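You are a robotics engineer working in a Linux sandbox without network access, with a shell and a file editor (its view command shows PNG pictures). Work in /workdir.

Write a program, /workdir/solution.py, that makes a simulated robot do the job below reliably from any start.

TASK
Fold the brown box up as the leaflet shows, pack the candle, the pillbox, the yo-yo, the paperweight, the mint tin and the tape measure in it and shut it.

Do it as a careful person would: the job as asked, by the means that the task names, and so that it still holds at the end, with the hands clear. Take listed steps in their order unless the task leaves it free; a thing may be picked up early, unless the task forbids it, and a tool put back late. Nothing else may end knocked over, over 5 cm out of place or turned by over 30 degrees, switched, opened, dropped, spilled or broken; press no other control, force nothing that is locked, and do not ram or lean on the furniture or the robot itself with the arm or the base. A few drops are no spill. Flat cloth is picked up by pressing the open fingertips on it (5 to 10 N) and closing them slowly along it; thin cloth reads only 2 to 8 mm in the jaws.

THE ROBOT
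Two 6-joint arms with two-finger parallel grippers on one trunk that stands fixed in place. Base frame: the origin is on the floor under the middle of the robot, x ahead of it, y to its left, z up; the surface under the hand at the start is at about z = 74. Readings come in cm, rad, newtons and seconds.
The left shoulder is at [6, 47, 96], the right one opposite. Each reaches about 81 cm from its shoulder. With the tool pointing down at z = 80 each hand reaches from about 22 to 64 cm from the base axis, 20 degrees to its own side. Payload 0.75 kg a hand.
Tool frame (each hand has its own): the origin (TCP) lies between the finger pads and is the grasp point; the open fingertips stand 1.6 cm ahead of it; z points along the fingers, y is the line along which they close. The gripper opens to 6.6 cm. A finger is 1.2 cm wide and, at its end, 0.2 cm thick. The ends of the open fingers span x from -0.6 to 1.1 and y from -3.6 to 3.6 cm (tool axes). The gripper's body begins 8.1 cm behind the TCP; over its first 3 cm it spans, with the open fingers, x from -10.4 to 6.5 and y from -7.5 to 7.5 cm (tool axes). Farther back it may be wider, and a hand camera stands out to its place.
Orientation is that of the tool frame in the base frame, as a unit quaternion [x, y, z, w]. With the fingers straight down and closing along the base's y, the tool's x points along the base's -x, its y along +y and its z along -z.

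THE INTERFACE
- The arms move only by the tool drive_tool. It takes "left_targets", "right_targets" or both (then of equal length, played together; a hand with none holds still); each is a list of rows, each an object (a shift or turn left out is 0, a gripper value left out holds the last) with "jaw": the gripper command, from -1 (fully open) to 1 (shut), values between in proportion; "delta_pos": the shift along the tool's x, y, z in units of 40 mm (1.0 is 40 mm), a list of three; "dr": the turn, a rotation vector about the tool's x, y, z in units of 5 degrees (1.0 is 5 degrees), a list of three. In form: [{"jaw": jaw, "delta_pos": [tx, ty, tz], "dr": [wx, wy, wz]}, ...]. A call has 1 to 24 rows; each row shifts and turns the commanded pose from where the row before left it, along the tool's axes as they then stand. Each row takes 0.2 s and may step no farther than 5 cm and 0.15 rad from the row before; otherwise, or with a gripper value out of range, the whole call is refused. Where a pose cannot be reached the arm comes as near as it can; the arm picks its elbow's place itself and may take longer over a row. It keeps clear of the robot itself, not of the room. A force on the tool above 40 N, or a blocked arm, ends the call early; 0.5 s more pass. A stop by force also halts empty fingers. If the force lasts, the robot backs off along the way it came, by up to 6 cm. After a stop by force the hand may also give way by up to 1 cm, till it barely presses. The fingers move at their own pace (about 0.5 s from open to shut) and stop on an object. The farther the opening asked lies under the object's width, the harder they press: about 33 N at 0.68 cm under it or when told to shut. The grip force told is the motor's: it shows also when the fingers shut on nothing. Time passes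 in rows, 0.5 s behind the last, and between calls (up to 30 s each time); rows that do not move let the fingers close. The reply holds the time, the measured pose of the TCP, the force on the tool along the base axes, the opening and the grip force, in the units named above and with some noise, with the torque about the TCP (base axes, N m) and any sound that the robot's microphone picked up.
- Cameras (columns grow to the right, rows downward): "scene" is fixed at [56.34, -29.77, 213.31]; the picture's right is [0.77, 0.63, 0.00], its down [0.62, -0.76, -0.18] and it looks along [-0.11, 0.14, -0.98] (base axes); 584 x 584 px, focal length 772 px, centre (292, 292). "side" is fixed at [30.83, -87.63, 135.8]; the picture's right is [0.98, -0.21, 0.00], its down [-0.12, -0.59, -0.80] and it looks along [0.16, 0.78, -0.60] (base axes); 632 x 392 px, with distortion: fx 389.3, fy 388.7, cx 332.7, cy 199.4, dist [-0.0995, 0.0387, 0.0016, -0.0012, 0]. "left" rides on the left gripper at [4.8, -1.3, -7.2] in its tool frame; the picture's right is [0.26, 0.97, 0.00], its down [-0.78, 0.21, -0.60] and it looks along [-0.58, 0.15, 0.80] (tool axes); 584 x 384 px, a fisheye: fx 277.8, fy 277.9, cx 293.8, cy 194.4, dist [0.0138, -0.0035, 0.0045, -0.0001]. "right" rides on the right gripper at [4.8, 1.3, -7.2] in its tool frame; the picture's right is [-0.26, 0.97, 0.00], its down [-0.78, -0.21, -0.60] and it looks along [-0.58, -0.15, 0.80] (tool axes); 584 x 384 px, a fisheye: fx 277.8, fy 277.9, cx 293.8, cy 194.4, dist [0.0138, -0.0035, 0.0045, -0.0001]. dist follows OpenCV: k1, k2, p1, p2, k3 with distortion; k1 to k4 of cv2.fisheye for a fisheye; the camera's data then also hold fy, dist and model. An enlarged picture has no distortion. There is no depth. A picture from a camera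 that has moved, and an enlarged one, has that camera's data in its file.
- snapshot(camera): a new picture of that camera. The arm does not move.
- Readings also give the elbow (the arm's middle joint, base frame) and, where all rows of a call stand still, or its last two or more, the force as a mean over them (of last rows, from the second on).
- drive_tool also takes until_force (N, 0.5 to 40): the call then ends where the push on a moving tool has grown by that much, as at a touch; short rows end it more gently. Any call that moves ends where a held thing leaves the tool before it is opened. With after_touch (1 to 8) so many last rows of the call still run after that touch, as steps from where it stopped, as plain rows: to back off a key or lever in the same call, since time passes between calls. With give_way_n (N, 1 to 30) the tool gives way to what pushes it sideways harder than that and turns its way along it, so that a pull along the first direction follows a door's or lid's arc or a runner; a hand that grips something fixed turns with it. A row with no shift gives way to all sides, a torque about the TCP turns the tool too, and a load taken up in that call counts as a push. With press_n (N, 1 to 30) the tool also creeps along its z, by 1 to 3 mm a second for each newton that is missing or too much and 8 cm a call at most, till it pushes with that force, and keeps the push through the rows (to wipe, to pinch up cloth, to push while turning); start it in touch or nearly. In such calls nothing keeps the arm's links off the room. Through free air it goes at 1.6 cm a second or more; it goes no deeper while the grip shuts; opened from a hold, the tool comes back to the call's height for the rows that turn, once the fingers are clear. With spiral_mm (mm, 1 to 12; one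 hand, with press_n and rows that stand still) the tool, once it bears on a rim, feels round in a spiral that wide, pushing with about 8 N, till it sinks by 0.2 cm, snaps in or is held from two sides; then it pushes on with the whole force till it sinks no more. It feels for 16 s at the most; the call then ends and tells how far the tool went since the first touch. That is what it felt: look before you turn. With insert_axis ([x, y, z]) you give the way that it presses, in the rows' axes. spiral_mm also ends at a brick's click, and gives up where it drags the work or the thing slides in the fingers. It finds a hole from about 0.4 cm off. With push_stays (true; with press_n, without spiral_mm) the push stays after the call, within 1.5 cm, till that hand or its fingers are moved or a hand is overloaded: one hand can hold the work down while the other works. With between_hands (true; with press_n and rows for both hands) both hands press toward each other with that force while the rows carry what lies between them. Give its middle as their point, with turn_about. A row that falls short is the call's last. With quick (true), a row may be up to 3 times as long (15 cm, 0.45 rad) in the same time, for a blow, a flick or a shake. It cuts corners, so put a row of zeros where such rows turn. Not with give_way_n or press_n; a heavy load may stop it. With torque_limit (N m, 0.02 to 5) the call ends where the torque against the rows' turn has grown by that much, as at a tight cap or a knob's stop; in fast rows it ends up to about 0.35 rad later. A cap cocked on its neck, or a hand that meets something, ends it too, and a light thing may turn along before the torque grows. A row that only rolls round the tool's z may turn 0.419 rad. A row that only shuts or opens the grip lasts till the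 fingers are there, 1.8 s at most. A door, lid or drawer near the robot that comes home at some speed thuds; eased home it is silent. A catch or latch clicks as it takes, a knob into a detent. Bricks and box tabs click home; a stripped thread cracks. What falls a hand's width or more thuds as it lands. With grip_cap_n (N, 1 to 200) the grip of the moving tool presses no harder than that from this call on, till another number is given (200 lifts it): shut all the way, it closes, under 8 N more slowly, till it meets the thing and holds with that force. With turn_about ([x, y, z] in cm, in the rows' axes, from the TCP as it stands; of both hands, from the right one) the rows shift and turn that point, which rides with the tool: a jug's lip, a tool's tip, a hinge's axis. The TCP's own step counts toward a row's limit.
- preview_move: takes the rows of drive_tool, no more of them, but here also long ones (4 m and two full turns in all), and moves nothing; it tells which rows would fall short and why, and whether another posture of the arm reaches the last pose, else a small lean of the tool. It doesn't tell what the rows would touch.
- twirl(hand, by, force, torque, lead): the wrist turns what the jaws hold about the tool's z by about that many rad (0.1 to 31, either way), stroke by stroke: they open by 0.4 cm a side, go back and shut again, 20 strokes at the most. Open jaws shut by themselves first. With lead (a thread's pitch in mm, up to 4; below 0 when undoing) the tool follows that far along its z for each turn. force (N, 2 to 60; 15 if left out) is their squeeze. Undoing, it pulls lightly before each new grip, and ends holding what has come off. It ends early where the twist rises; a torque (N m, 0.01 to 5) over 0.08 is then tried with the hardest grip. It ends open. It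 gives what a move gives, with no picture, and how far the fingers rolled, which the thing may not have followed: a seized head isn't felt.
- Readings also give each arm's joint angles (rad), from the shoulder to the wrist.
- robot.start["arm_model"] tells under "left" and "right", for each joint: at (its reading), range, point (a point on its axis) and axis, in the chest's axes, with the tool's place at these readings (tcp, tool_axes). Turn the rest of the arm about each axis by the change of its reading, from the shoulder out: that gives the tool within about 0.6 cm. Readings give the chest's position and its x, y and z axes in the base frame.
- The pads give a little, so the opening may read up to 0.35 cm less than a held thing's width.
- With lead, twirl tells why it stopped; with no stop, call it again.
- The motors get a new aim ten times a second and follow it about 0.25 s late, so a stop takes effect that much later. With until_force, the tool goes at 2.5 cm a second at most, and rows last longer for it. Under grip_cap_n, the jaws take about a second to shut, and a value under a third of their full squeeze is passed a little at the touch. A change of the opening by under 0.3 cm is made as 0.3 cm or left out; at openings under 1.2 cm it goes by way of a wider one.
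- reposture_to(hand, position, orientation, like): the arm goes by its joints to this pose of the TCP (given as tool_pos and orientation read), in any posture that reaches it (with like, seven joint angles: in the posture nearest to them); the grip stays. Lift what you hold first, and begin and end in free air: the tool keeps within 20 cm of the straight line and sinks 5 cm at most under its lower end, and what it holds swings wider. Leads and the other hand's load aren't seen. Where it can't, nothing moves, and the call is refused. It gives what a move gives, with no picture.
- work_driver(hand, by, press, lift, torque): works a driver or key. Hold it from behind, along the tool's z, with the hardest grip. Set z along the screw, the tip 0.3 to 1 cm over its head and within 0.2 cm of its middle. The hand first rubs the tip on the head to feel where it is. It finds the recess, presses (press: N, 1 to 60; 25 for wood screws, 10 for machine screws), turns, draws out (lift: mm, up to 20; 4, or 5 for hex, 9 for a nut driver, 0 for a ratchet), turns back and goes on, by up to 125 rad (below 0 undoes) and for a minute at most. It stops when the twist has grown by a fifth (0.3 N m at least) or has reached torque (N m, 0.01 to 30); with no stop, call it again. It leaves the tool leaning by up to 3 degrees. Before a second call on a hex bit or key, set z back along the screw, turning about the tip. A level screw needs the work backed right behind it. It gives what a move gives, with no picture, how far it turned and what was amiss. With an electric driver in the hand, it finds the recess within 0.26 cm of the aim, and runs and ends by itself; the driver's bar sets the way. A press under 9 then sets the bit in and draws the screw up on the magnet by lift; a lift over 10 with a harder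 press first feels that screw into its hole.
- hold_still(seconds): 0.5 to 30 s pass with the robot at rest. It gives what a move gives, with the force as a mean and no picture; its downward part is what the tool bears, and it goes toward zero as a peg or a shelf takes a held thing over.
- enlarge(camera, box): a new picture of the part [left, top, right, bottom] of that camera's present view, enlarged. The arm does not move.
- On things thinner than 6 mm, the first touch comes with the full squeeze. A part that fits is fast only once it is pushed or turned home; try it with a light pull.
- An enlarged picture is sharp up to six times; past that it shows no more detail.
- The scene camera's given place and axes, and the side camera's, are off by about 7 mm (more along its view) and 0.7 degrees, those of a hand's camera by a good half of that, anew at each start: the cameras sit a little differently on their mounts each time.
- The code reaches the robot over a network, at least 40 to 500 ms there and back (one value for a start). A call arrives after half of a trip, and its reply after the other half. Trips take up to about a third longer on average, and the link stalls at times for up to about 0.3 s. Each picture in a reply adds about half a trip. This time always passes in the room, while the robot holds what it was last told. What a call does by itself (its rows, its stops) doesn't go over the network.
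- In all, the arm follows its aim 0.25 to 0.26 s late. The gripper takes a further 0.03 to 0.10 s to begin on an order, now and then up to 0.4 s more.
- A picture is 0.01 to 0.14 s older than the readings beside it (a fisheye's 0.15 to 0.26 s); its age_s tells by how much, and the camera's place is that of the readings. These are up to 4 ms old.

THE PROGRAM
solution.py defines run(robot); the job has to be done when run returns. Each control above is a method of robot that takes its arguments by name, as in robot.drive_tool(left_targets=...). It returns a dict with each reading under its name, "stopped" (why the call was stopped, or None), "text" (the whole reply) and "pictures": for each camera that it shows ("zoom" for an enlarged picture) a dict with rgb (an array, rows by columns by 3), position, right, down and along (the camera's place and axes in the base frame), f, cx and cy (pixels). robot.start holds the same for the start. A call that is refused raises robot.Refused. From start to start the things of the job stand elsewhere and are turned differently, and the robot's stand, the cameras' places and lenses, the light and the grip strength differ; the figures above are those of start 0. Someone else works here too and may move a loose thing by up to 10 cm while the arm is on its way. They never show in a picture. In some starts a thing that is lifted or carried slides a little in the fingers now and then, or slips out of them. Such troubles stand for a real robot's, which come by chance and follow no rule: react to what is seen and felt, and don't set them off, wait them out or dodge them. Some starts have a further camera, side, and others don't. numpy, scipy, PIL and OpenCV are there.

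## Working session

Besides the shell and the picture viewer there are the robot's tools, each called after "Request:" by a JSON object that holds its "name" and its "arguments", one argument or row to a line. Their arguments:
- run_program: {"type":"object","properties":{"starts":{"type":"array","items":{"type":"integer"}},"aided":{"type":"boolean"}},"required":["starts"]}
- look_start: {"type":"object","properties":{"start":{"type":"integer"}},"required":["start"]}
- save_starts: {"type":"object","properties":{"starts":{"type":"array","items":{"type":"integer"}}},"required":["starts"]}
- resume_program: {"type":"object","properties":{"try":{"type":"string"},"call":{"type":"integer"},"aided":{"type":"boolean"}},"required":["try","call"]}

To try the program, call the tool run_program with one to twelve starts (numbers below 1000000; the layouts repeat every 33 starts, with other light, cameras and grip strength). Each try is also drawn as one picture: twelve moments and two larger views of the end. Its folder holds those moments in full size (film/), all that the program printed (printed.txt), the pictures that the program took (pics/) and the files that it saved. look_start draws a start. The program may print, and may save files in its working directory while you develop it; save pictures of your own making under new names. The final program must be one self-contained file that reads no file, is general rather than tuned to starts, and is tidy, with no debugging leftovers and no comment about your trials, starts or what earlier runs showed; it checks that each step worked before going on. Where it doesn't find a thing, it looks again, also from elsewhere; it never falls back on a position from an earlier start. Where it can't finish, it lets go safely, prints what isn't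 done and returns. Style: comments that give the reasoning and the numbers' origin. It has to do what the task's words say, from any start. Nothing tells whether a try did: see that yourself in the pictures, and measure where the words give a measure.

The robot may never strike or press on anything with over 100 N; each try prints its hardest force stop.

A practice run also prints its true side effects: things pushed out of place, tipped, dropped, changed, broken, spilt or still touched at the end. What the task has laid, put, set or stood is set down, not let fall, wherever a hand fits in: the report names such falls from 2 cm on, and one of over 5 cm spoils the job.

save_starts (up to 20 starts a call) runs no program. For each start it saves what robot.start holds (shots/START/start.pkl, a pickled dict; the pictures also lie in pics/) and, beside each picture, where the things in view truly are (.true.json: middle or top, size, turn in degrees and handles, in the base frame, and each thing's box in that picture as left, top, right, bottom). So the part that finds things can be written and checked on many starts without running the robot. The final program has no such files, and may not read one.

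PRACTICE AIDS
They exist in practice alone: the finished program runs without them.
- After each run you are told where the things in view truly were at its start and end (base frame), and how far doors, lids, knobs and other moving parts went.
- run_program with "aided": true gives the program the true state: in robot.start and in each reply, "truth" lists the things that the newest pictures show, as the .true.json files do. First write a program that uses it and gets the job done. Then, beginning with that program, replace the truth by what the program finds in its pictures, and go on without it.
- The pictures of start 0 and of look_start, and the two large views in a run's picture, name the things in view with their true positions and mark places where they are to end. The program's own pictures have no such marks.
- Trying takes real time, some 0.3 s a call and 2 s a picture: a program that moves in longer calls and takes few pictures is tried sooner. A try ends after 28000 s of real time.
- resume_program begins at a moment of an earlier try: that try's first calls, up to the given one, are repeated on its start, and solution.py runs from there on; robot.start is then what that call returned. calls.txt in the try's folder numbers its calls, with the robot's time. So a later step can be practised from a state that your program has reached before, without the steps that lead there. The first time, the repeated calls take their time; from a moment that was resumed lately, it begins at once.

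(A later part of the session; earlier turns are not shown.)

View /workdir/runs/130_start36/film.png

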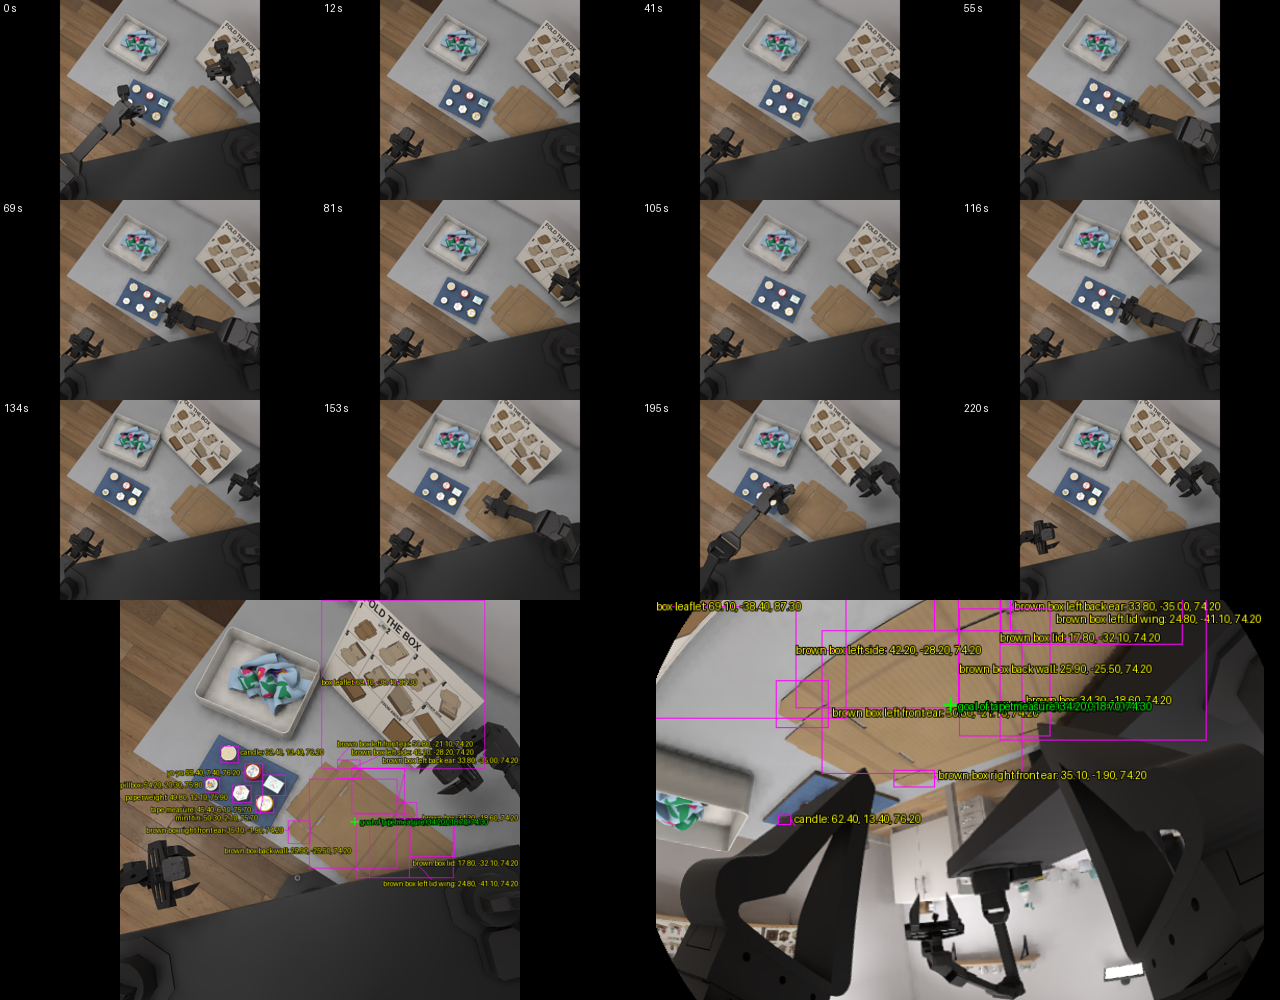

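```bash
cd /workdir && sed -n 33,95p runs/130_start36/trace.txt | cut -c1-260; cat w/dev.py | head -220
```

```text
52 72 r 20  [-16.15  29.39   0.45] e [ 2.08 -8.82  0.05] F [3. 2. 5.] p0 w6.6/6.59 f0.0 r [-1.9 -1.1  1.7] box [-0.4  0.2] 0 0.0 way [-1  1 -1  1  1  0] t [0. 0. 0.]
53 73 r 2  [-14.06  20.57   0.81] e [ 0.18 -0.57  0.31] F [ 6.  8. -9.] p0 w6.6/6.59 f0.0 r [-0.6  0.1 -0.4] box [-0.4  0.2] 0 0.0 way [-1 -1  1  1  1  0] t [0. 0. 0.]
54 74 r 2  [-14.06  20.57   0.81] e [ 0.19 -0.58  0.32] F [ 6.  6. -9.] p0 w6.6/6.59 f0.1 r [-0.6  0.1 -0.4] box [-0.4  0.2] 0 0.0 way [-1 -1  1  1  1  0] t [0. 0. 0.]
55 75 r 1  [-13.85  19.67   3.66] e [ 0.27 -0.52  0.33] F [ 7.  8. -8.] p0 w6.6/6.59 f0.1 r [-0.3  0.  -0.5] box [-0.4  0.2] 0 0.0 way [-1 -1  1  1  1 -1] t [0. 0. 0.]
56 76 r 3  [-13.85  19.67  10.66] e [ 0.24 -0.49  0.41] F [ 1.  0. -8.] p0 w6.6/6.59 f0.1 r [-0.5  0.  -0.1] box [-0.4  0.2] 0 0.0 way [-1 -1 -1  1  1 -1] t [0. 0. 0.]
57 80 r 16 Q [13.34 -3.52 18.  ] e [-0.01 -0.6   0.59] F [10. -2. -4.] p0 w6.6/6.59 f0.1 r [-0.4 -0.  -0.6] box [-0.4  0.2] 0 0.0 way [-1 -1  1  1  1 -1] t [0. 0. 0.]
61 84 r 11 Q [ 27.63 -11.91  18.  ] e [-0.1  -0.7   0.57] F [ 5. -7.  0.] p0 w6.6/6.59 f0.1 r [-0.2  0.2 -0.5] box [-0.4  0.2] 0 0.0 way [-1 -1  1  1 -1  1] t [0. 0. 0.]
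63 89 r 20 Q [-4.09 18.17  9.66] e [ 0.12 -0.64  0.51] F [-8. -5.  3.] p0 w6.6/6.59 f0.2 r [-0.7  0.3 -0.3] box [-0.4  0.2] 0 0.0 way [ 1  1 -1 -1 -1  1] t [0. 0. 0.]
64 91 r 6 Q [-13.36  18.84   7.45] e [ 0.1  -0.64  0.5 ] F [1. 1. 6.] p0 w6.6/6.59 f0.1 r [-0.6  0.1 -0.1] box [-0.4  0.2] 0 0.0 way [ 1  1  1  0 -1  0] t [0. 0. 0.]
65 92 r 3  [-13.36  18.84   1.45] e [ 0.04 -0.75  0.3 ] F [-0.  0.  4.] p0 w6.6/6.59 f0.0 r [-0.6  0.2  0.1] box [-0.4  0.2] 0 0.0 way [ 1  1  1  1 -1 -1] t [0. 0. 0.]
66 93 r 1  [-13.36  18.84   1.45] e [ 0.09 -0.01  0.19] F [-6. -8.  3.] p0 w6.6/6.59 f0.0 r [-0.3  0.2 -0.2] box [-0.4  0.2] 0 0.0 way [-1  1 -1  1  1 -1] t [ 0.5  0.4 -0.2]
67 94 r 1  [-13.36  18.84   1.45] e [0.05 0.05 0.06] F [-5. -5.  4.] p0 w6.6/6.59 f0.0 r [-0.3  0.3 -0.4] box [-0.4  0.2] 0 0.0 way [ 1  1 -1 -1 -1  1] t [ 0.4  0.4 -0.4]
STOP stopped in row 10 (right hand): the force on the tool passed its limit at 40 N (the readings are from after the stop); the commanded pose is now the measured one
68 96 r 20  [-16.42  30.8    0.45] e [ 2.16 -8.56  0.06] F [ 0.  2. -2.] p0 w6.6/6.59 f0.1 r [-2.  -0.7  1.8] box [-0.4  0.2] 0 0.0 way [ 1  1 -1 -1  1  1] t [0. 0. 0.]
69 97 r 2  [-14.27  22.24   0.82] e [ 0.06 -0.08 -0.3 ] F [ 1. -1. -6.] p0 w6.6/6.59 f0.1 r [-0.  -0.2 -0.4] box [-0.4  0.2] 0 0.0 way [ 1 -1 -1 -1  1  1] t [0. 0. 0.]
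70 98 r 2  [-14.27  22.24   0.82] e [ 0.06 -0.09 -0.28] F [-2. -2. -6.] p0 w6.6/6.59 f0.1 r [-0.2 -0.2 -0.4] box [-0.4  0.2] 0 0.0 way [ 1 -1 -1 -1  1  1] t [0. 0. 0.]
71 99 r 1  [-14.03  21.35   3.67] e [-0.01 -0.19 -0.65] F [ 7.  9. -8.] p0 w6.6/6.59 f0.1 r [-0.2 -0.2  0.2] box [-0.4  0.2] 0 0.0 way [ 0 -1  1 -1  1  1] t [0. 0. 0.]
72 101 r 3  [-14.03  21.35  10.67] e [ 0.13 -0.22 -0.52] F [ 2.  1. -8.] p0 w6.6/6.59 f0.0 r [-0.4 -0.3  0. ] box [-0.4  0.2] 0 0.0 way [ 0 -1 -1 -1  1  1] t [0. 0. 0.]
73 105 r 17 Q [13.34 -3.51 18.  ] e [-0.11 -0.14 -0.26] F [10. -2. -3.] p0 w6.6/6.59 f0.1 r [-0.  -0.2 -0.1] box [-0.4  0.2] 0 0.0 way [-1 -1  1  1  1 -1] t [0. 0. 0.]
77 109 r 11 Q [ 30.09 -20.17  18.  ] e [-0.13 -0.07 -0.34] F [  4. -10.  -2.] p0 w6.6/6.59 f0.1 r [-0.2  0.  -0.4] box [-0.4  0.2] 0 0.0 way [-1 -1  1  1 -1  1] t [0. 0. 0.]
79 114 r 20 Q [ 0.35 19.15  9.67] e [ 0.01 -0.2  -0.32] F [-7. -4.  2.] p0 w6.6/6.59 f0.0 r [-0.5 -0.2  0.1] box [-0.4  0.2] 0 0.0 way [ 1  1 -1 -1 -1  1] t [0. 0. 0.]
80 116 r 7 Q [-13.63  20.6    7.45] e [-0.13 -0.26 -0.57] F [2. 1. 5.] p0 w6.6/6.59 f0.0 r [-0.2 -0.1  0.3] box [-0.4  0.2] 0 0.0 way [ 1  1  1  1 -1 -1] t [0. 0. 0.]
81 117 r 3  [-13.63  20.6    1.45] e [-0.03 -0.23 -0.51] F [1. 1. 4.] p0 w6.6/6.59 f0.0 r [-0.3 -0.   0.3] box [-0.4  0.2] 0 0.0 way [ 1  1  1  1 -1 -1] t [0. 0. 0.]
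82 118 r 1  [-13.63  20.6    1.45] e [-0.   -0.03 -0.2 ] F [-0.  1. -8.] p0 w6.6/6.59 f0.0 r [-0.4 -0.  -0.1] box [-0.4  0.2] 0 0.0 way [ 0 -1 -1  1  1 -1] t [0.2 0.1 0.4]
83 118 r 1  [-13.63  20.6    1.45] e [-0.01  0.    0.02] F [-0.  0. -9.] p0 w6.6/6.59 f0.2 r [-0.5 -0.  -0.1] box [-0.4  0.2] 0 0.0 way [ 0 -1 -1  1  1 -1] t [0.2 0.1 0.6]
84 123 r 20  [-16.76  32.17   0.45] e [ 0.16 -0.22  0.15] F [-11. -13.   7.] p0 w6.6/6.59 f0.0 r [-0.6 -0.3 -0.1] box [-0.4  0.2] 0 0.0 way [ 1  1 -1 -1  1  1] t [0.2 0.1 0.6]
85 124 r 2  [-17.11  33.46   0.45] e [ 0.14 -0.2   0.19] F [-11. -14.   6.] p0 w6.6/6.59 f0.0 r [-0.4 -0.2 -0. ] box [-0.4  0.2] 0 0.0 way [ 1  1 -1 -1  1  1] t [0.2 0.1 0.6]
86 125 r 1  [-17.24  33.64   0.45] e [ 0.11 -0.18  0.17] F [-11. -15.   6.] p0 w6.6/6.59 f0.1 r [-0.4 -0.2 -0.2] box [-0.4  0.2] 0 0.0 way [ 1  1 -1 -1  1  1] t [0.2 0.1 0.6]
87 126 r 2  [-17.    32.64   3.27] e [ 0.1  -0.01 -0.16] F [11. 13. -7.] p0 w6.6/6.59 f0.0 r [-0.4 -0.1 -0.3] box [-0.4  0.2] 0 0.0 way [ 1 -1  1 -1  1  1] t [0.2 0.1 0.6]
88 131 r 20 Q [12.07  9.32 14.31] e [ 0.14 -0.12 -0.14] F [13.  2. -4.] p0 w6.6/6.59 f0.0 r [-0.2 -0.1 -0.3] box [-0.4  0.2] 0 0.0 way [-1 -1  1  1  1 -1] t [0.1 0.  0.3]
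89 133 r 9 Q [13.34 -3.51 18.  ] e [ 0.01 -0.3  -0.11] F [11. -3. -3.] p0 w6.6/6.59 f0.1 r [-0.2 -0.1 -0.1] box [-0.4  0.2] 0 0.0 way [-1 -1  1  1  1 -1] t [0.1 0.  0.3]
93 137 r 11 Q [ 30.09 -20.17  18.  ] e [-0.16 -0.13 -0.24] F [ 1. -4. -1.] p0 w6.6/6.59 f0.1 r [-0.4  0.2  0. ] box [-0.4  0.2] 0 0.0 way [-1 -1  1  1 -1  1] t [0.  0.  0.1]
95 142 r 20 Q [3.38 1.79 9.49] e [-0.05 -0.25 -0.25] F [ 8.  4. -4.] p0 w2.4/2.37 f0.1 r [-0.2  0.2  0. ] box [-0.4  0.2] 0 0.0 way [ 1 -1  1 -1 -1  1] t [0.  0.  0.1]
96 144 r 5 Q [0.  2.  7.3] e [-0.01 -0.37 -0.23] F [ 1. -1.  4.] p0 w2.4/2.37 f0.0 r [-0.6  0.1  0.2] box [-0.4  0.2] 0 0.0 way [ 1  1  1 -1 -1  1] t [0.  0.  0.1]
98 146 r 5  [0.  2.  0.3] e [-0.04 -0.36 -0.02] F [-2. -1. 13.] p0 w2.4/2.32 f0.0 r [-0.4  0.   0.1] box [-0.4  0.2] 0 0.0 way [ 1  1  1 -1 -1  1] t [0.  0.  0.1]
99 147 r 2  [0.  2.  0.3] e [-0.04 -0.35 -0.03] F [ 2.  0. 18.] p5 w2.4/2.3 f0.1 r [-0.  -0.   0.1] box [-0.4  0.2] 0 0.0 way [ 1  1  1 -1 -1  1] t [0.  0.  0.1]
100 151 r 18  [0.  2.  0.3] e [ 1.04 -0.1   0.12] F [ -6. -12.  17.] p5 w2.4/2.34 f0.0 r [ 0.2 -0.4 -0.8] box [ 1.1 -0.8] 0 0.0 way [ 1  1 -1 -1  1  1] t [0.  0.  0.1]
101 152 r 1  [0.  2.  0.3] e [0.75 0.2  0.13] F [ -5. -12.  19.] p5 w2.4/2.39 f0.6 r [ 0.1 -0.5 -0.7] box [ 0.9 -0.5] 0 0.0 way [ 1  1 -1 -1  1  1] t [-0.4  0.7 -0. ]
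102 152 r 1  [0.  2.  0.3] e [0.74 0.2  0.14] F [ 8. -1. 20.] p5 w2.4/2.39 f1.0 r [ 0.6 -0.4 -0.8] box [ 0.9 -0.5] 0 0.0 way [ 1  1  1 -1 -1  1] t [-0.7  0.7 -0.1]
103 153 r 1  [0.  2.  0.3] e [0.74 0.2  0.14] F [ 5. -4. 23.] p5 w2.4/2.39 f0.8 r [ 0.7 -0.4 -0.8] box [ 0.9 -0.5] 0 0.0 way [ 1  1  1 -1 -1  1] t [-0.7  0.7 -0.2]
104 154 r 2  [0.  2.  0.3] e [0.73 0.2  0.14] F [ 5. -4. 20.] p0 w2.4/2.41 f1.7 r [ 0.7 -0.4 -0.8] box [ 0.9 -0.5] 0 0.0 way [ 1  1  1 -1 -1  1] t [-0.7  0.7 -0.2]
105 155 r 2  [0.  2.  0.3] e [0.73 0.21 0.14] F [ 4. -4. 20.] p0 w2.4/2.41 f1.5 r [ 0.8 -0.4 -0.8] box [ 0.9 -0.5] 0 0.0 way [ 1  1  1 -1 -1  1] t [-0.7  0.7 -0.2]
106 160 r 19 Q [18.84 -8.86 18.  ] e [-0.51 -0.5  -0.35] F [10.  0. -3.] p0 w6.6/6.59 f0.1 r [-0.4 -0.1 -0. ] box [ 0.8 -0.6] 0 0.0 way [-1 -1  1  1  1 -1] t [-0.4  0.4 -0.1]
109 165 r 17 Q [ 0.  -5.   7.3] e [-0.18 -0.36 -0.33] F [1. 0. 5.] p0 w2.4/2.42 f0.0 r [-0.1 -0.   0.2] box [-0.5  0.1] 0 0.0 way [ 1  1  1 -1 -1  1] t [-0.2  0.2 -0.1]
111 167 r 5  [ 0.  -5.   0.3] e [-0.28 -0.37  0.05] F [-2. -1. 20.] p0 w2.4/2.31 f0.2 r [-0.2  0.   0. ] box [-0.5  0.1] 0 -0.0 way [ 1  1  1 -1 -1  1] t [-0.2  0.2 -0.1]
112 168 r 2  [ 0.  -5.   0.3] e [-0.28 -0.34  0.05] F [-2. -1. 25.] p5 w2.4/2.3 f0.2 r [-0.1  0.   0. ] box [-0.5  0.1] 0 -0.0 way [ 1  1  1 -1 -1  1] t [-0.2  0.2 -0.1]
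113 169 r 1  [ 0.  -5.   0.3] e [ 0.14 -0.34  0.07] F [ -9. -12.  22.] p5 w2.4/2.3 f0.0 r [-0.3 -0.  -0. ] box [-0.   0.1] 0 -0.0 way [ 1  1 -1 -1  1  1] t [-0.2  0.2 -0.1]
114 169 r 1  [ 0.  -5.   0.3] e [ 0.1  -0.11  0.09] F [ -8. -12.  22.] p5 w2.4/2.3 f0.1 r [-0.4 -0.1 -0.2] box [-0.1  0.3] 0 -0.0 way [ 1  1 -1 -1  1  1] t [-0.   0.4 -0.1]
115 170 r 2  [ 0.  -5.   0.3] e [ 0.05 -0.    0.09] F [-6. -8. 20.] p0 w2.4/2.31 f0.1 r [-0.3 -0.3 -0.3] box [-0.1  0.5] 0 -0.0 way [ 1  1 -1 -1  1  1] t [-0.   0.4 -0.1]
116 171 r 2  [ 0.  -5.   0.3] e [0.05 0.01 0.09] F [-6. -9. 20.] p0 w2.4/2.31 f0.0 r [-0.2 -0.3 -0.2] box [-0.1  0.5] 0 -0.0 way [ 1  1 -1 -1  1  1] t [-0.   0.4 -0.1]
117 176 r 19 Q [17.56 -9.23 18.  ] e [-0.15 -0.15 -0.2 ] F [ 1. -0. -7.] p0 w6.6/6.59 f0.1 r [-0.  -0.2 -0.3] box [-0.1  0.5] 0 -0.0 way [-1 -1 -1  1  1 -1] t [-0.   0.2 -0.1]
120 181 l 20 Q [-11.25  22.49  21.12] e [-0.08  0.06 -0.26] F [-11.  11.  -2.] p0 w6.6/6.59 f0.1 r [ 0.1  0.3 -0.1] box [-0.4  0.1] 0 -0.0 way [-1  1 -1  1  1 -1] t [0. 0. 0.]
121 184 l 12 Q [-3. 21. 17.] e [-0.02  0.19 -0.18] F [-18.  18.  -4.] p0 w6.6/6.59 f0.1 r [0.4 0.5 0.2] box [-0.4  0.1] 0 -0.0 way [-1  1 -1  1  1 -1] t [0. 0. 0.]
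122 185 l 1  [-3. 21. 17.] e [ 0.05  0.06 -0.05] F [-12.  12.  -3.] p0 w6.6/6.59 f0.0 r [0.  0.4 0.3] box [-0.4  0.1] 0 -0.0 way [ 1  0 -1  0  1  1] t [-0.1 -0.1  0.1]
125 188 l 5 Q [-1. 17. 11.] e [ 0.07  0.18 -0.27] F [ 1. -0.  4.] p0 w6.6/6.59 f0.1 r [0.2 0.2 0.2] box [-0.3  0.2] 0 -0.0 way [ 1  1  1  1 -1 -1] t [0. 0. 0.]
126 189 l 1  [-1. 17. 11.] e [-0.    0.09 -0.43] F [ 17. -18.  -5.] p0 w6.6/6.59 f0.1 r [0.1 0.5 0.2] box [-0.3  0.2] 0 -0.0 way [ 1 -1  1  0 -1  1] t [-0.1 -0.   0.2]
129 191 l 3 Q [ 1. 11. 11.] e [-0.12 -0.07 -0.08] F [ 2. -2.  5.] p0 w6.6/6.59 f0.0 r [ 0.4  0.4 -0.5] box [-0.2  0.3] 0 -0.0 way [ 1  1  1  1 -1  1] t [0. 0. 0.]
130 192 l 1  [ 1. 11. 11.] e [-0.   -0.01 -0.11] F [-18.  19.   2.] p0 w6.6/6.59 f0.0 r [ 0.   0.6 -0.2] box [-0.2  0.3] 0 -0.0 way [ 0  1 -1 -1  1  1] t [ 0.1 -0.   0.1]
133 194 l 6 Q [-3. 19. 10.] e [ 0.01 -0.04 -0.38] F [ 16. -20.  -4.] p0 w6.6/6.59 f0.0 r [-0.1  0.3  0.2] box [-0.2  0.3] 0 -0.0 way [ 1 -1  1 -1  1 -1] t [0. 0. 0.]
134 195 l 1  [-3. 19. 10.] e [-0.08  0.01 -0.15] F [ 2. -2. -8.] p0 w6.6/6.59 f0.1 r [ 0.2  0.7 -0.1] box [-0.2  0.3] 0 -0.0 way [ 1 -1 -1 -1  1 -1] t [0.  0.  0.3]
137 197 l 4 Q [-1.  9. 11.] e [-0.11 -0.04 -0.15] F [ 2. -3.  4.] p0 w6.6/6.59 f0.0 r [ 0.4  0.4 -0.1] box [-0.2  0.4] 0 -0.0 way [-1  1  1  1 -1  1] t [0. 0. 0.]
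138 198 l 1  [-1.  9. 11.] e [ 0.05  0.07 -0.13] F [-18.  18.   2.] p0 w6.6/6.59 f0.1 r [0.2 0.2 0. ] box [-0.2  0.4] 0 -0.0 way [-1  1 -1 -1  1  1] t [ 0.1 -0.   0.1]
141 202 l 10 Q [-7. 15. 10.] e [-0.1  -0.03 -0.45] F [ 16. -18.  -4.] p0 w6.6/6.59 f0.1 r [0.2 0.5 0. ] box [-0.2  0.4] 0 -0.0 way [-1 -1  1 -1  1  1] t [0. 0. 0.]


# =============================================================== DEV
import pickle, builtins, traceback, time, os
np.set_printoptions(precision=2, suppress=True, linewidth=200)
_log = open('out.txt', 'w')
def print(*a): builtins.print(*a, file=_log, flush=True)
def tname(h): return 'brown box ' + h.replace('far', 'left').replace('near', 'right').replace('wing', 'lid wing').replace('tuck', 'lid flap')
def short(h): return {'front wall': 'F', 'wall top': 'T', 'inner wall': 'I', 'back wall': 'B', 'lid': 'L', 'tuck': 'K'}.get(h) or ''.join(w[0] for w in h.split())
_call = Rig.call
def call(self, control, **k):
    r = _call(self, control, **k); self.n = getattr(self, 'n', 0) + 1
    if 'truth' in r:
        self.newest = {x['name'] for x in r['truth']}; self.truth = {**getattr(self, 'truth', {}), **{x['name']: x for x in r['truth']}}
    if control == 'drive_tool' and r.get('stopped'): print('   STOP', self.n, r['stopped'][11:70]); builtins.print('STOP', r['stopped'], file=_trace)
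    if 'out of reach' in r['text']: print('   ', self.n, [l[:200] for l in r['text'].split('\n') if 'out of reach' in l])
    for l in re.findall(r'heard:.*', r['text']): print('   ', self.n, l[:80])
    return r
Rig.call = call
_trace = open('trace.txt', 'w'); JOB = []
def extra(arm, b, goal):
    T = getattr(arm.rig, 'truth', None); st = getattr(JOB[0], 'step', None)
    if not T or 'brown box' not in T: return []
    h = st.hinges[-1] if st and st.hinges else 'lid'
    return ['r', (np.degrees(rotation_vector(arm.pose().R @ goal.R.T)) @ b.R).round(1), 'box', b.local(vec(*T['brown box']['centre']))[:2].round(1), T['brown box'].get('tilt'), T.get(tname(h), {}).get('now')]
_send = Arm.send
def send(self, rows, quick):
    goal = self.goal
    try: return _send(self, rows, quick)
    finally:
        b = JOB[0].box; builtins.print(self.rig.n, f'{self.rig.reply["time_s"]:.0f}', self.hand[0], len(rows), 'Q' * quick, b.local(goal.tips), 'e', (self.pose().tips - goal.tips) @ b.R, 'F', vec(*self.read('ft_force')).round(), f'p{np.linalg.norm(self.push):.0f} w{self.opening:.1f}/{self.read("width")} f{self.read("finger_force")}',
            *extra(self, b, goal), 'way', self.way.round().astype(int), 't', self.trim.round(1), file=_trace, flush=True)
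Arm.send = send
_pic = Rig.picture
def picture(self, camera, room, part=None):
    c = _pic(self, camera, room, part); c.raw = dict(next(iter(self.reply['pictures'].values()))); c.name = camera; return c
Rig.picture = picture
def keep(c): return dict(raw=c.raw, p=c.p, R=c.R, bodies=c.bodies, name=c.name)
def plain(b): return (b.origin, b.yaw, dict(b.angles))
ARM = ('zero', 'mount', 'way', 'trim', 'aimed', 'push', 'opening', 'cap', 'cap_sent', 'in_step')
class Dev(Job):
    def __init__(self, robot):
        JOB.append(self); self.k = 0; self.tb = None; self.data = None
        if not RESUME:
            super().__init__(robot); self.whole.raw = robot.start['pictures']['scene']; self.whole.name = 'scene'; self.rig.n = 0
            self.rig.truth = {x['name']: x for x in robot.start.get('truth', [])}; return
        s = pickle.load(open('/workdir/runs/' + RESUME, 'rb')); robot.start['pictures'] = {'scene': s['whole']['raw']}
        super().__init__(robot); cam = lambda d: Camera(d['raw'], d['bodies']).placed(d['p'], d['R'])
        self.whole = cam(s['whole']); self.whole.raw = s['whole']['raw']; self.whole.name = 'scene'
        self.box, self.blank = Box(*s['box']), Box(*s['blank']); self.tb = s['tb']; self.saved = s['overviews']
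        self.overviews = [cam(d) for d in s['overviews']]; self.map_room()
        names = [k.name for k in self.steps]; self.steps = self.steps[[k[:7] if s['step'][:7] == 'packing' or FROM else k for k in names].index(FROM[:7] or (s['step'][:7] if s['step'][:7] == 'packing' else s['step'])):]
        self.rig.n, self.rig.truth, self.rig.clicks = s['n'], s['truth'], s['clicks']
        for h, a in self.arms.items():
            a.__dict__.update(s[h][0]); a.sent, a.goal = Pose(*s[h][1]), Pose(*s[h][2])
    def mark(self, step):
        s = dict(whole=keep(self.whole), box=plain(self.box), blank=plain(self.blank), tb=self.tb, step=step.name, n=self.rig.n, truth=self.rig.truth, clicks=self.rig.clicks,
                 overviews=self.saved if RESUME else [keep(c) for c in self.overviews])
        for h, a in self.arms.items(): s[h] = ({k: getattr(a, k) for k in ARM}, tuple(a.sent), tuple(a.goal))
        pickle.dump(s, open(f'state_{self.rig.n}.pkl', 'wb'))
    def true_box(self):
        T = self.rig.truth; t = T['brown box']; b = Box((*t['centre'][:2], TABLE), t['yaw'] % 360 - 180, {h: T.get(tname(h), {}).get('now', 0) for h in HINGES})
        if tname('lid') in T:
            p = b.local(vec(*T[tname('lid')]['pivot'])); a = np.degrees(np.arctan2(p[2] - .15, -8.65 - p[1])); b.angles['back wall'] = a if a > 4 else 0
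        return b
    def store(self, kind, c, **more):
        self.k += 1
        pickle.dump(dict(kind=kind, cam=keep(c), box=plain(self.box), truth=self.rig.truth, newest=getattr(self.rig, 'newest', None), n=self.rig.n, tb=self.tb, **more), open(f'd{self.k:03d}_{kind}.pkl', 'wb'))
    def scene(self, points=None):
        self.last = super().scene(points); return self.last
    def hand_view(self, arm):
        r = super().hand_view(arm); self.slant = r[0]; return r
    def look(self, hinges=(), earlier=None):
        before = plain(self.box)
        try: super().look(hinges, earlier)
        finally: self.store('look', self.last, before=before, hinges=hinges, slant=keep(self.slant))
        A = self.box.angles; t = self.true_box() if self.rig.truth else None
        fr = lambda h: t and tname('lid' if h == 'back wall' else h) in self.rig.newest
        off = lambda h: fr(h) and abs(t.angles[h] - A[h]) > 3
        print(f'  look {self.rig.n} t{self.rig.reply["time_s"]:.0f}', self.box.origin[:2].round(1), round(self.box.yaw), *(['err', np.r_[self.box.origin[:2] - t.origin[:2], self.box.yaw - t.yaw].round(1)] if t and VERBOSE else []),
              ' '.join(f'{short(h)}{A[h]:.0f}' + (f'/{t.angles[h]:.0f}' if fr(h) else '') for h in HINGES if h in hinges or abs(A[h] - before[2][h]) > 3 or off(h)))
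    def box_has_moved(self):
        b = self.box; m = super().box_has_moved()
        if m: print('   glance', self.rig.n, (self.box.origin - b.origin)[:2], self.box.yaw - b.yaw); self.store('glance', self.last)
        return m
    def find_things(self):
        self.mark(self.step); F = super().find_things(); self.store('things', self.last); T = self.rig.truth
        print('  things', ' '.join(f'{k.name[:4]}' + ('?' if k.name not in F else (str(self.box.local(F[k.name].foot)[:2].round(1)) if self.box.holds(F[k.name].foot) or VERBOSE > 1 else '') + (f' e{e:.1f}' if (e := np.linalg.norm(F[k.name].foot[:2] - T[k.name]['centre'][:2]) if k.name in T else 0) > .6 else '')) for k in KINDS))
        return F
    def note(self, text):
        if text == 'none': return
        if text[:4] == 'lift': return print(text[4:])
        if not self.rig.truth: return
        c = self.rig.picture('scene', None, self.whole.frame_round(self.box.point(vec(0, 3, 5) + np.array([[-12, -10, 0], [12, 10, 0], [-12, 10, 0], [12, -10, 0]])))); t = self.true_box()
        print('    ', text, ' '.join(f'{short(h)}{t.angles[h]:.0f}' for h in HINGES if tname(h) in self.rig.newest or h == 'back wall'), self.box.local(t.origin)[:2].round(1), 'tilt', self.rig.truth['brown box'].get('tilt'),
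              'err', (self.right.pose().p - self.right.goal.p).round(1), self.box.local(self.left.pose().tips).round(1))
    def calibrate(self, arm):
        super().calibrate(arm); print('cal', arm.hand, len(self.sightings), np.degrees(arm.zero), arm.mount[:3], 't', self.rig.reply['time_s'])
    def survey(self):
        super().survey(); r = self.room
        print('survey', len(self.overviews), 'board', round((r.off_board < 0).sum() * .16), r.grid.xy[r.off_board < 0].mean(0).round(), 'hidden', len(r.hidden), r.hidden.mean(0)[:2].round() if len(r.hidden) else '', 't', self.rig.reply['time_s'])
        if UNTIL == 'survey': self.mark(self.steps[0]); raise SystemExit
    def prepare(self):
        if not RESUME: super().prepare()
        self.begun = True
    def way(self, need):
        w = super().way(need); e = place_of(self.room, self.box).ease(need.hand, need.ways[w])[0]
        if e < .4 or w != next(iter(need.ways)): print('   way', need.hand[0], w, round(e, 1))
        return w
    def work_through(self, step, later):
        self.mark(step); print('STEP', self.rig.n, step.name)
        if UNTIL and step.name.startswith(UNTIL): raise SystemExit
        self.snags = 0; self.step = step
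        if RESUME and FROM[:8] == 'packing+' and isinstance(step, Pack): step.set_in = {k.name for k in KINDS[:int(FROM[8:] or 6)]}
        super().work_through(step, later)
    def attempt(self, work, hinges=()):
        def w():
            try: work()
            except Snag:
                self.snags = getattr(self, 'snags', 0) + 1
                if self.snags > (6 if isinstance(getattr(self, 'step', 0), Pack) else 2) and VERBOSE == 2: print(traceback.format_exc()[-500:]); raise SystemExit
                raise
        super().attempt(w, hinges)
_carry = Carry.run
def carry_run(self, job, place): print('  carry to', place.origin[:2], place.yaw); _carry(self, job, place)
Carry.run = carry_run
_take = Pack.take
def take(self, job, thing, move):
    R = move.pick.R; print('  move', job.rig.n, thing.kind.name, move.hand, thing.foot[:2].round(1), '->', move.put.tips[:2].round(1), 'pitch', round(np.degrees(np.arccos(min(-R[2, 2], 1)))), 'packs' * move.packs)
    try: m = _take(self, job, thing, move)
    finally: job.store('hand', job.slant, thing=(thing.kind.name, thing.foot, thing.heading))
    print('     seen', (m.pick.p - move.pick.p)[:2], 'w', job.arms[move.hand].read('width')); return m
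Pack.take = take
_slide = Pack.slide
def slide(job, a, b): print('  slide', job.rig.n, job.box.local(a.tips).round(1), job.box.local(b.tips).round(1)); _slide(job, a, b)
Pack.slide = staticmethod(slide)
def run(robot):
    try: Dev(robot).run()
    except SystemExit: pass
    except Exception: print(traceback.format_exc()[-900:])
def front_note(job, text, save=False):
    c = job.rig.picture('scene', None, job.whole.frame_round(job.box.point(np.array([[-10, 7, 2], [10, 10, 5.]])), 2)); T = job.rig.truth
    print('    ', text, ' '.join(f'{short(h)}{T[tname(h)]["now"]:.0f}' for h in HINGES if tname(h) in job.rig.newest), 'w', job.left.read('width'), job.left.read('finger_force'), 'tips', job.box.local(job.left.pose().tips), 'box', job.box.local(vec(*T['brown box']['centre'])))
_through = RollFront.through
def through(self, job, rows, pitch, push, x=-2.0):
    _through(self, job, rows, pitch, push, x)
    if VERBOSE > 2 and job.rig.truth and rows: front_note(job, f'thru {rows[-1][0]:.1f},{rows[-1][1]:.1f}')
RollFront.through = through
_grip = Arm.grip
def grip(self, opening, cap=200):
    w = _grip(self, opening, cap)
    if VERBOSE > 2 and self.hand == 'left' and self.rig.truth and isinstance(getattr(JOB[0], 'step', 0), RollFront): front_note(JOB[0], 'grip')
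    return w
Arm.grip = grip
_steer = Shut.steer
def steer(self, job, arm, way):
    if VERBOSE > 1: job.note('swung')
    _steer(self, job, arm, way)
Shut.steer = steer
_sb = SlideBoard.done
def sb_done(self, job):
    d = _sb(self, job); print('  board side', job.room.board_side().corners[:, :2].round(1).tolist(), 'goal', self.goal.corners[:, :2].round(1).tolist(), d); return d
SlideBoard.done = sb_done
```

```bash
cd /workdir && cat s/a_geo.py
```

```text
"""Fold a roll-end mailer box from its flat blank, pack six things in it and shut it.

Lengths are in cm, forces in N, angles in degrees unless they are joint angles or named as radians.

The job follows the leaflet: side walls, ears, front wall, inner wall into its slots, lid wings and tuck,
back wall; then the things go in and the lid is shut. Every step runs in a loop of look, check, act, so a
step that did not take, or a thing that was moved, is simply met again from what the pictures show.

Two facts shape all the folding. The creases are stiffer than the blank is heavy, so a flap only folds
while something holds the card beside its crease. And a crease springs back to about 0.55 of the angle it
was bent to, less 5 degrees, so a flap that has to stand upright is first bent nearly double.
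"""
import contextlib
import copy
import re
from typing import NamedTuple, Optional

import cv2
import numpy as np
from scipy.optimize import least_squares
from scipy.spatial import cKDTree
from scipy.spatial.transform import Rotation

# ------------------------------------------------------------------------------------------------ geometry

X, Y, UP = np.eye(3)
TABLE = 74.0        # height of the table top in the base frame
PLATFORM = 18.0     # the robot's own platform reaches out to this x, just above the table's level
TIP = 1.75          # from the TCP to where the fingertips bear on a surface
WIDE = 6.6          # the gripper's full opening


def vec(*values):
    return np.array(values, float)


def unit(v):
    return v / np.linalg.norm(v, axis=-1, keepdims=True)


def sin(degrees):
    return np.sin(np.radians(degrees))


def cos(degrees):
    return np.cos(np.radians(degrees))


def spin(rotation_vector):
    return Rotation.from_rotvec(rotation_vector).as_matrix()


def rotation_vector(matrix):
    return Rotation.from_matrix(matrix).as_rotvec()


def turn(axis, degrees):
    """Rotation matrix, or a stack of them for an array of angles."""
    return spin(np.multiply.outer(np.radians(degrees), axis))


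class Pose(NamedTuple):
    """Place and axes of the tool, with the opening to ask for there (None keeps the last)."""
    p: np.ndarray
    R: np.ndarray
    opening: Optional[float] = None

    def shifted(self, by):
        return self._replace(p=self.p + by)

    def turned(self, rotation, about):
        return self._replace(p=about + rotation @ (self.p - about), R=rotation @ self.R)

    def pitched(self, degrees, about):
        """Leant about the closing line, which leaves the pads' planes as they are."""
        return self.turned(turn(self.R[:, 1], degrees), about)

    def opened(self, opening):
        return self._replace(opening=opening)

    @property
    def tips(self):
        """The point midway between the fingertips."""
        return self.p + self.R[:, 2] * TIP


def hand_at(tips, along, across, opening=None):
    """The pose whose fingers point `along`, close along `across` and end either side of `tips`."""
    return Pose(tips - along * TIP, np.c_[np.cross(across, along), across, along], opening)


def straddle(tip, out, roll, width, sign, opening=None):
    """One fingertip on `tip`, the other `width` away in the direction `out` raised by `roll`.

    `sign` picks between the two hand orientations that do this."""
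    across = out * cos(roll) + UP * sin(roll)
    return hand_at(tip + across * width / 2, out * sin(roll) - UP * cos(roll), sign * across, opening)


def straddle_outer(tip, out, roll, width, sign, opening=None):
    """As `straddle`, but `tip` is the place of the outer fingertip."""
    return straddle(tip - (out * cos(roll) + UP * sin(roll)) * width, out, roll, width, sign, opening)


# ----------------------------------------------------------------------------------------------- arm model
# Link lengths and joint ranges are those of robot.start["arm_model"]; the arms mirror each other.

SIDE = {"right": 1, "left": -1}
UPPER_ARM, FOREARM, HAND = vec(6, 0, 30), 30.0, 19.97
JOINT_RANGE = np.array([[-3.05, 3.05], [-1.81, 1.22], [0.04, 3.1], [-3.05, 3.05], [-1.83, 2.19],
                        [-3.05, 3.05]])
# Radians that each joint yields per N m; the drives are soft enough to press by aiming past a surface.
SOFTNESS = vec(6, 2.5, 2.5, 10, 14, 40) / 1000
# Radians that each joint hangs below its aim when the upper arm, the forearm or the hand stands out level.
DROOP = np.array([[0, 0, 0], [12.7, 12.3, 1.75], [0, 4.8, 0.7], [0, 0, 4.6], [0, 0, 4.6], [0, 0, 0]]) / 1000
# Radians by which friction leaves each joint short of its aim; the shoulder's share grows with its load.
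DEAD_BAND, DEAD_BAND_PER_SAG = vec(2.2, 3, 6.5, 1.9, 3.4, 2.6) / 1000, vec(0, 0.54, 0, 0, 0, 0)
# Points on the hand's outline in tool axes: fingers, finger rail, hand camera and the larger camera housing.
HAND_OUTLINE = np.array([(x, s * y, z) for s in (1, -1) for x, y, z in (
    (0.3, 3.5, 1.6), (0, 4.8, -1.4), (0, 5.4, -2.8), (0, 6, -4.4), (2.5, 7.5, -7.3), (-2.5, 7.5, -7.3),
    (6.2, 2, -6.6), (-10.7, 2.5, -9))])


def shoulder(hand):
    return vec(6, -47 * SIDE[hand], 96)


def linkage(hand, q):
    """Tool place and axes at these joint angles, with a point on each joint's axis and its direction."""
    mirror = SIDE[hand]
    p, R, points, axes = shoulder(hand), np.eye(3), [], []
    links = (0 * UP, UPPER_ARM, FOREARM * UP, 0 * UP, 0 * UP, HAND * UP)
    for angle, axis, link in zip(q, (mirror * UP, Y, Y, mirror * UP, Y, mirror * UP), links):
        points.append(p)
        axes.append(R @ axis)
        R = R @ spin(axis * angle)
        p = p + R @ link
    return p, R, np.array(points), np.array(axes)


def forward(hand, q):
    return Pose(*linkage(hand, q)[:2])


def inverse(hand, p, R):
    """Elbow-up joint angles for one pose or for arrays of poses; NaN where the arm is too short."""
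    wrist = p - R[..., 2] * HAND - shoulder(hand)
    out = np.hypot(wrist[..., 0], wrist[..., 1])
    upper, kink = np.linalg.norm(UPPER_ARM), np.arctan2(UPPER_ARM[0], UPPER_ARM[2])
    with np.errstate(invalid="ignore"):
        elbow = np.arccos((out ** 2 + wrist[..., 2] ** 2 - upper ** 2 - FOREARM ** 2) / (2 * upper * FOREARM))
    heading = np.arctan2(wrist[..., 1], wrist[..., 0])
    lift = np.arctan2(out, wrist[..., 2]) - np.arctan2(FOREARM * np.sin(elbow), upper + FOREARM * np.cos(elbow))
    ch, sh, cp, sp = np.cos(heading), np.sin(heading), np.cos(lift + elbow), np.sin(lift + elbow)
    forearm = np.stack([np.stack([ch * cp, sh * cp, -sp], -1), np.stack([-sh, ch, 0 * ch], -1),
                        np.stack([ch * sp, sh * sp, cp], -1)], -2)
    M, mirror = forearm @ R, SIDE[hand]
    return np.stack([mirror * heading, lift - kink, elbow + kink, mirror * np.arctan2(M[..., 1, 2], M[..., 0, 2]),
                     np.arccos(np.clip(M[..., 2, 2], -1, 1)),
                     mirror * np.arctan2(M[..., 2, 1], -M[..., 2, 0])], -1)


def body_of(hand, q, opening=WIDE):
    """Balls, as rows of centre and radius, that cover the arm and its hand."""
    p, R, points, _ = linkage(hand, q)
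    links = [(*(a + (b - a) * k), 6.0) for a, b in ((points[1], points[2]), (points[2], points[4]))
             for k in np.linspace(0, 1, 7)]
    fingers = [(0.3, s * (opening / 2 + 0.27 * k), TIP - k, 0.9 + 0.3 * k) for s in (1, -1)
               for k in (0, 1, 2.2, 3.6, 5.2)]
    balls = np.array(fingers + [(0, 5, -9, 4), (0, -5, -9, 4), (0, 0, -13, 7), (-7.5, 0, -12, 5), (5, 0, -8, 2.5)])
    return np.r_[links, np.c_[p + balls[:, :3] @ R.T, balls[:, 3]]]


def hidden_by(balls, eye, points):
    """Which of the points the balls hide from the eye."""
    centres, radii = balls[:, :3] - eye, balls[:, 3]
    squares = (centres ** 2).sum(1)
    along = unit(points - eye) @ centres.T
    return ((along > 0) & (squares - along ** 2 < radii ** 2) & (squares > (radii + 2) ** 2)).any(-1)


def gap_between(balls, others):
    return (np.linalg.norm(balls[:, None, :3] - others[:, :3], axis=-1) - balls[:, None, 3] - others[:, 3]).min()


def outline_of(p, R):
    return p[..., None, :] + HAND_OUTLINE @ np.swapaxes(R, -1, -2)


def ease(hand, p, R):
    """How much room, roughly in cm, the arm has to spare at these poses; below 0 it cannot work there.

    It keeps off the stretched elbow, the straight wrist, the joints' ends (the shoulder needs some travel
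    left to press with) and the robot's platform, which the robot refuses to come near."""
    q = inverse(hand, p, R)
    stretch = 60.0 - np.linalg.norm(p - R[..., 2] * HAND - shoulder(hand), axis=-1)
    body = outline_of(p, R)
    platform = (body[..., 0] - PLATFORM - np.where(body[..., 2] < 86, 1.3, -2)).min(-1)
    joints = np.minimum.reduce([(1.15 - q[..., 1]) * 25, (q[..., 4] - 0.27) * 12, (2.1 - q[..., 4]) * 12,
                                (2.9 - abs(q[..., 3])) * 12, (2.95 - abs(q[..., 5])) * 12])
    return np.fmin(np.minimum(stretch, platform), joints)


def wrist_ease(q):
    """As `ease`, for how near the wrist comes to straight between poses; it would have to spin round there."""
    bend = q[..., 4] * np.exp(1j * q[..., 3])
    way = np.roll(bend, -1, -1) - bend
    way[..., -1] = 0
    share = np.clip(-(bend * way.conj()).real / (abs(way) ** 2 + 1e-9), 0, 1)
    return (abs(bend + share * way).min(-1) - 0.27) * 12


def reaches(hand, poses, spare=0.0):
    return ease(hand, np.array([k.p for k in poses]), np.array([k.R for k in poses])).min() >= spare


def eased(hand, pose, about=None, spare=0.0):
    """The pose leant toward the shoulder, about the fingertips, just as far as it takes to reach it."""
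    axis = unit(np.cross(pose.p - shoulder(hand), UP))
    leant = [pose.turned(turn(axis, k), pose.tips if about is None else about) for k in range(45)]
    room = ease(hand, np.array([k.p for k in leant]), np.array([k.R for k in leant]))
    return leant[np.argmax(np.minimum(room, spare))]


def sag_of(hand, q):
    """How far the arm's own weight turns each joint from its aim."""
    _, R, points, axes = linkage(hand, q)
    return np.cross(axes, DROOP @ unit(np.array([points[2] - points[1], points[4] - points[2], R[:, 2]]))) @ -UP
```

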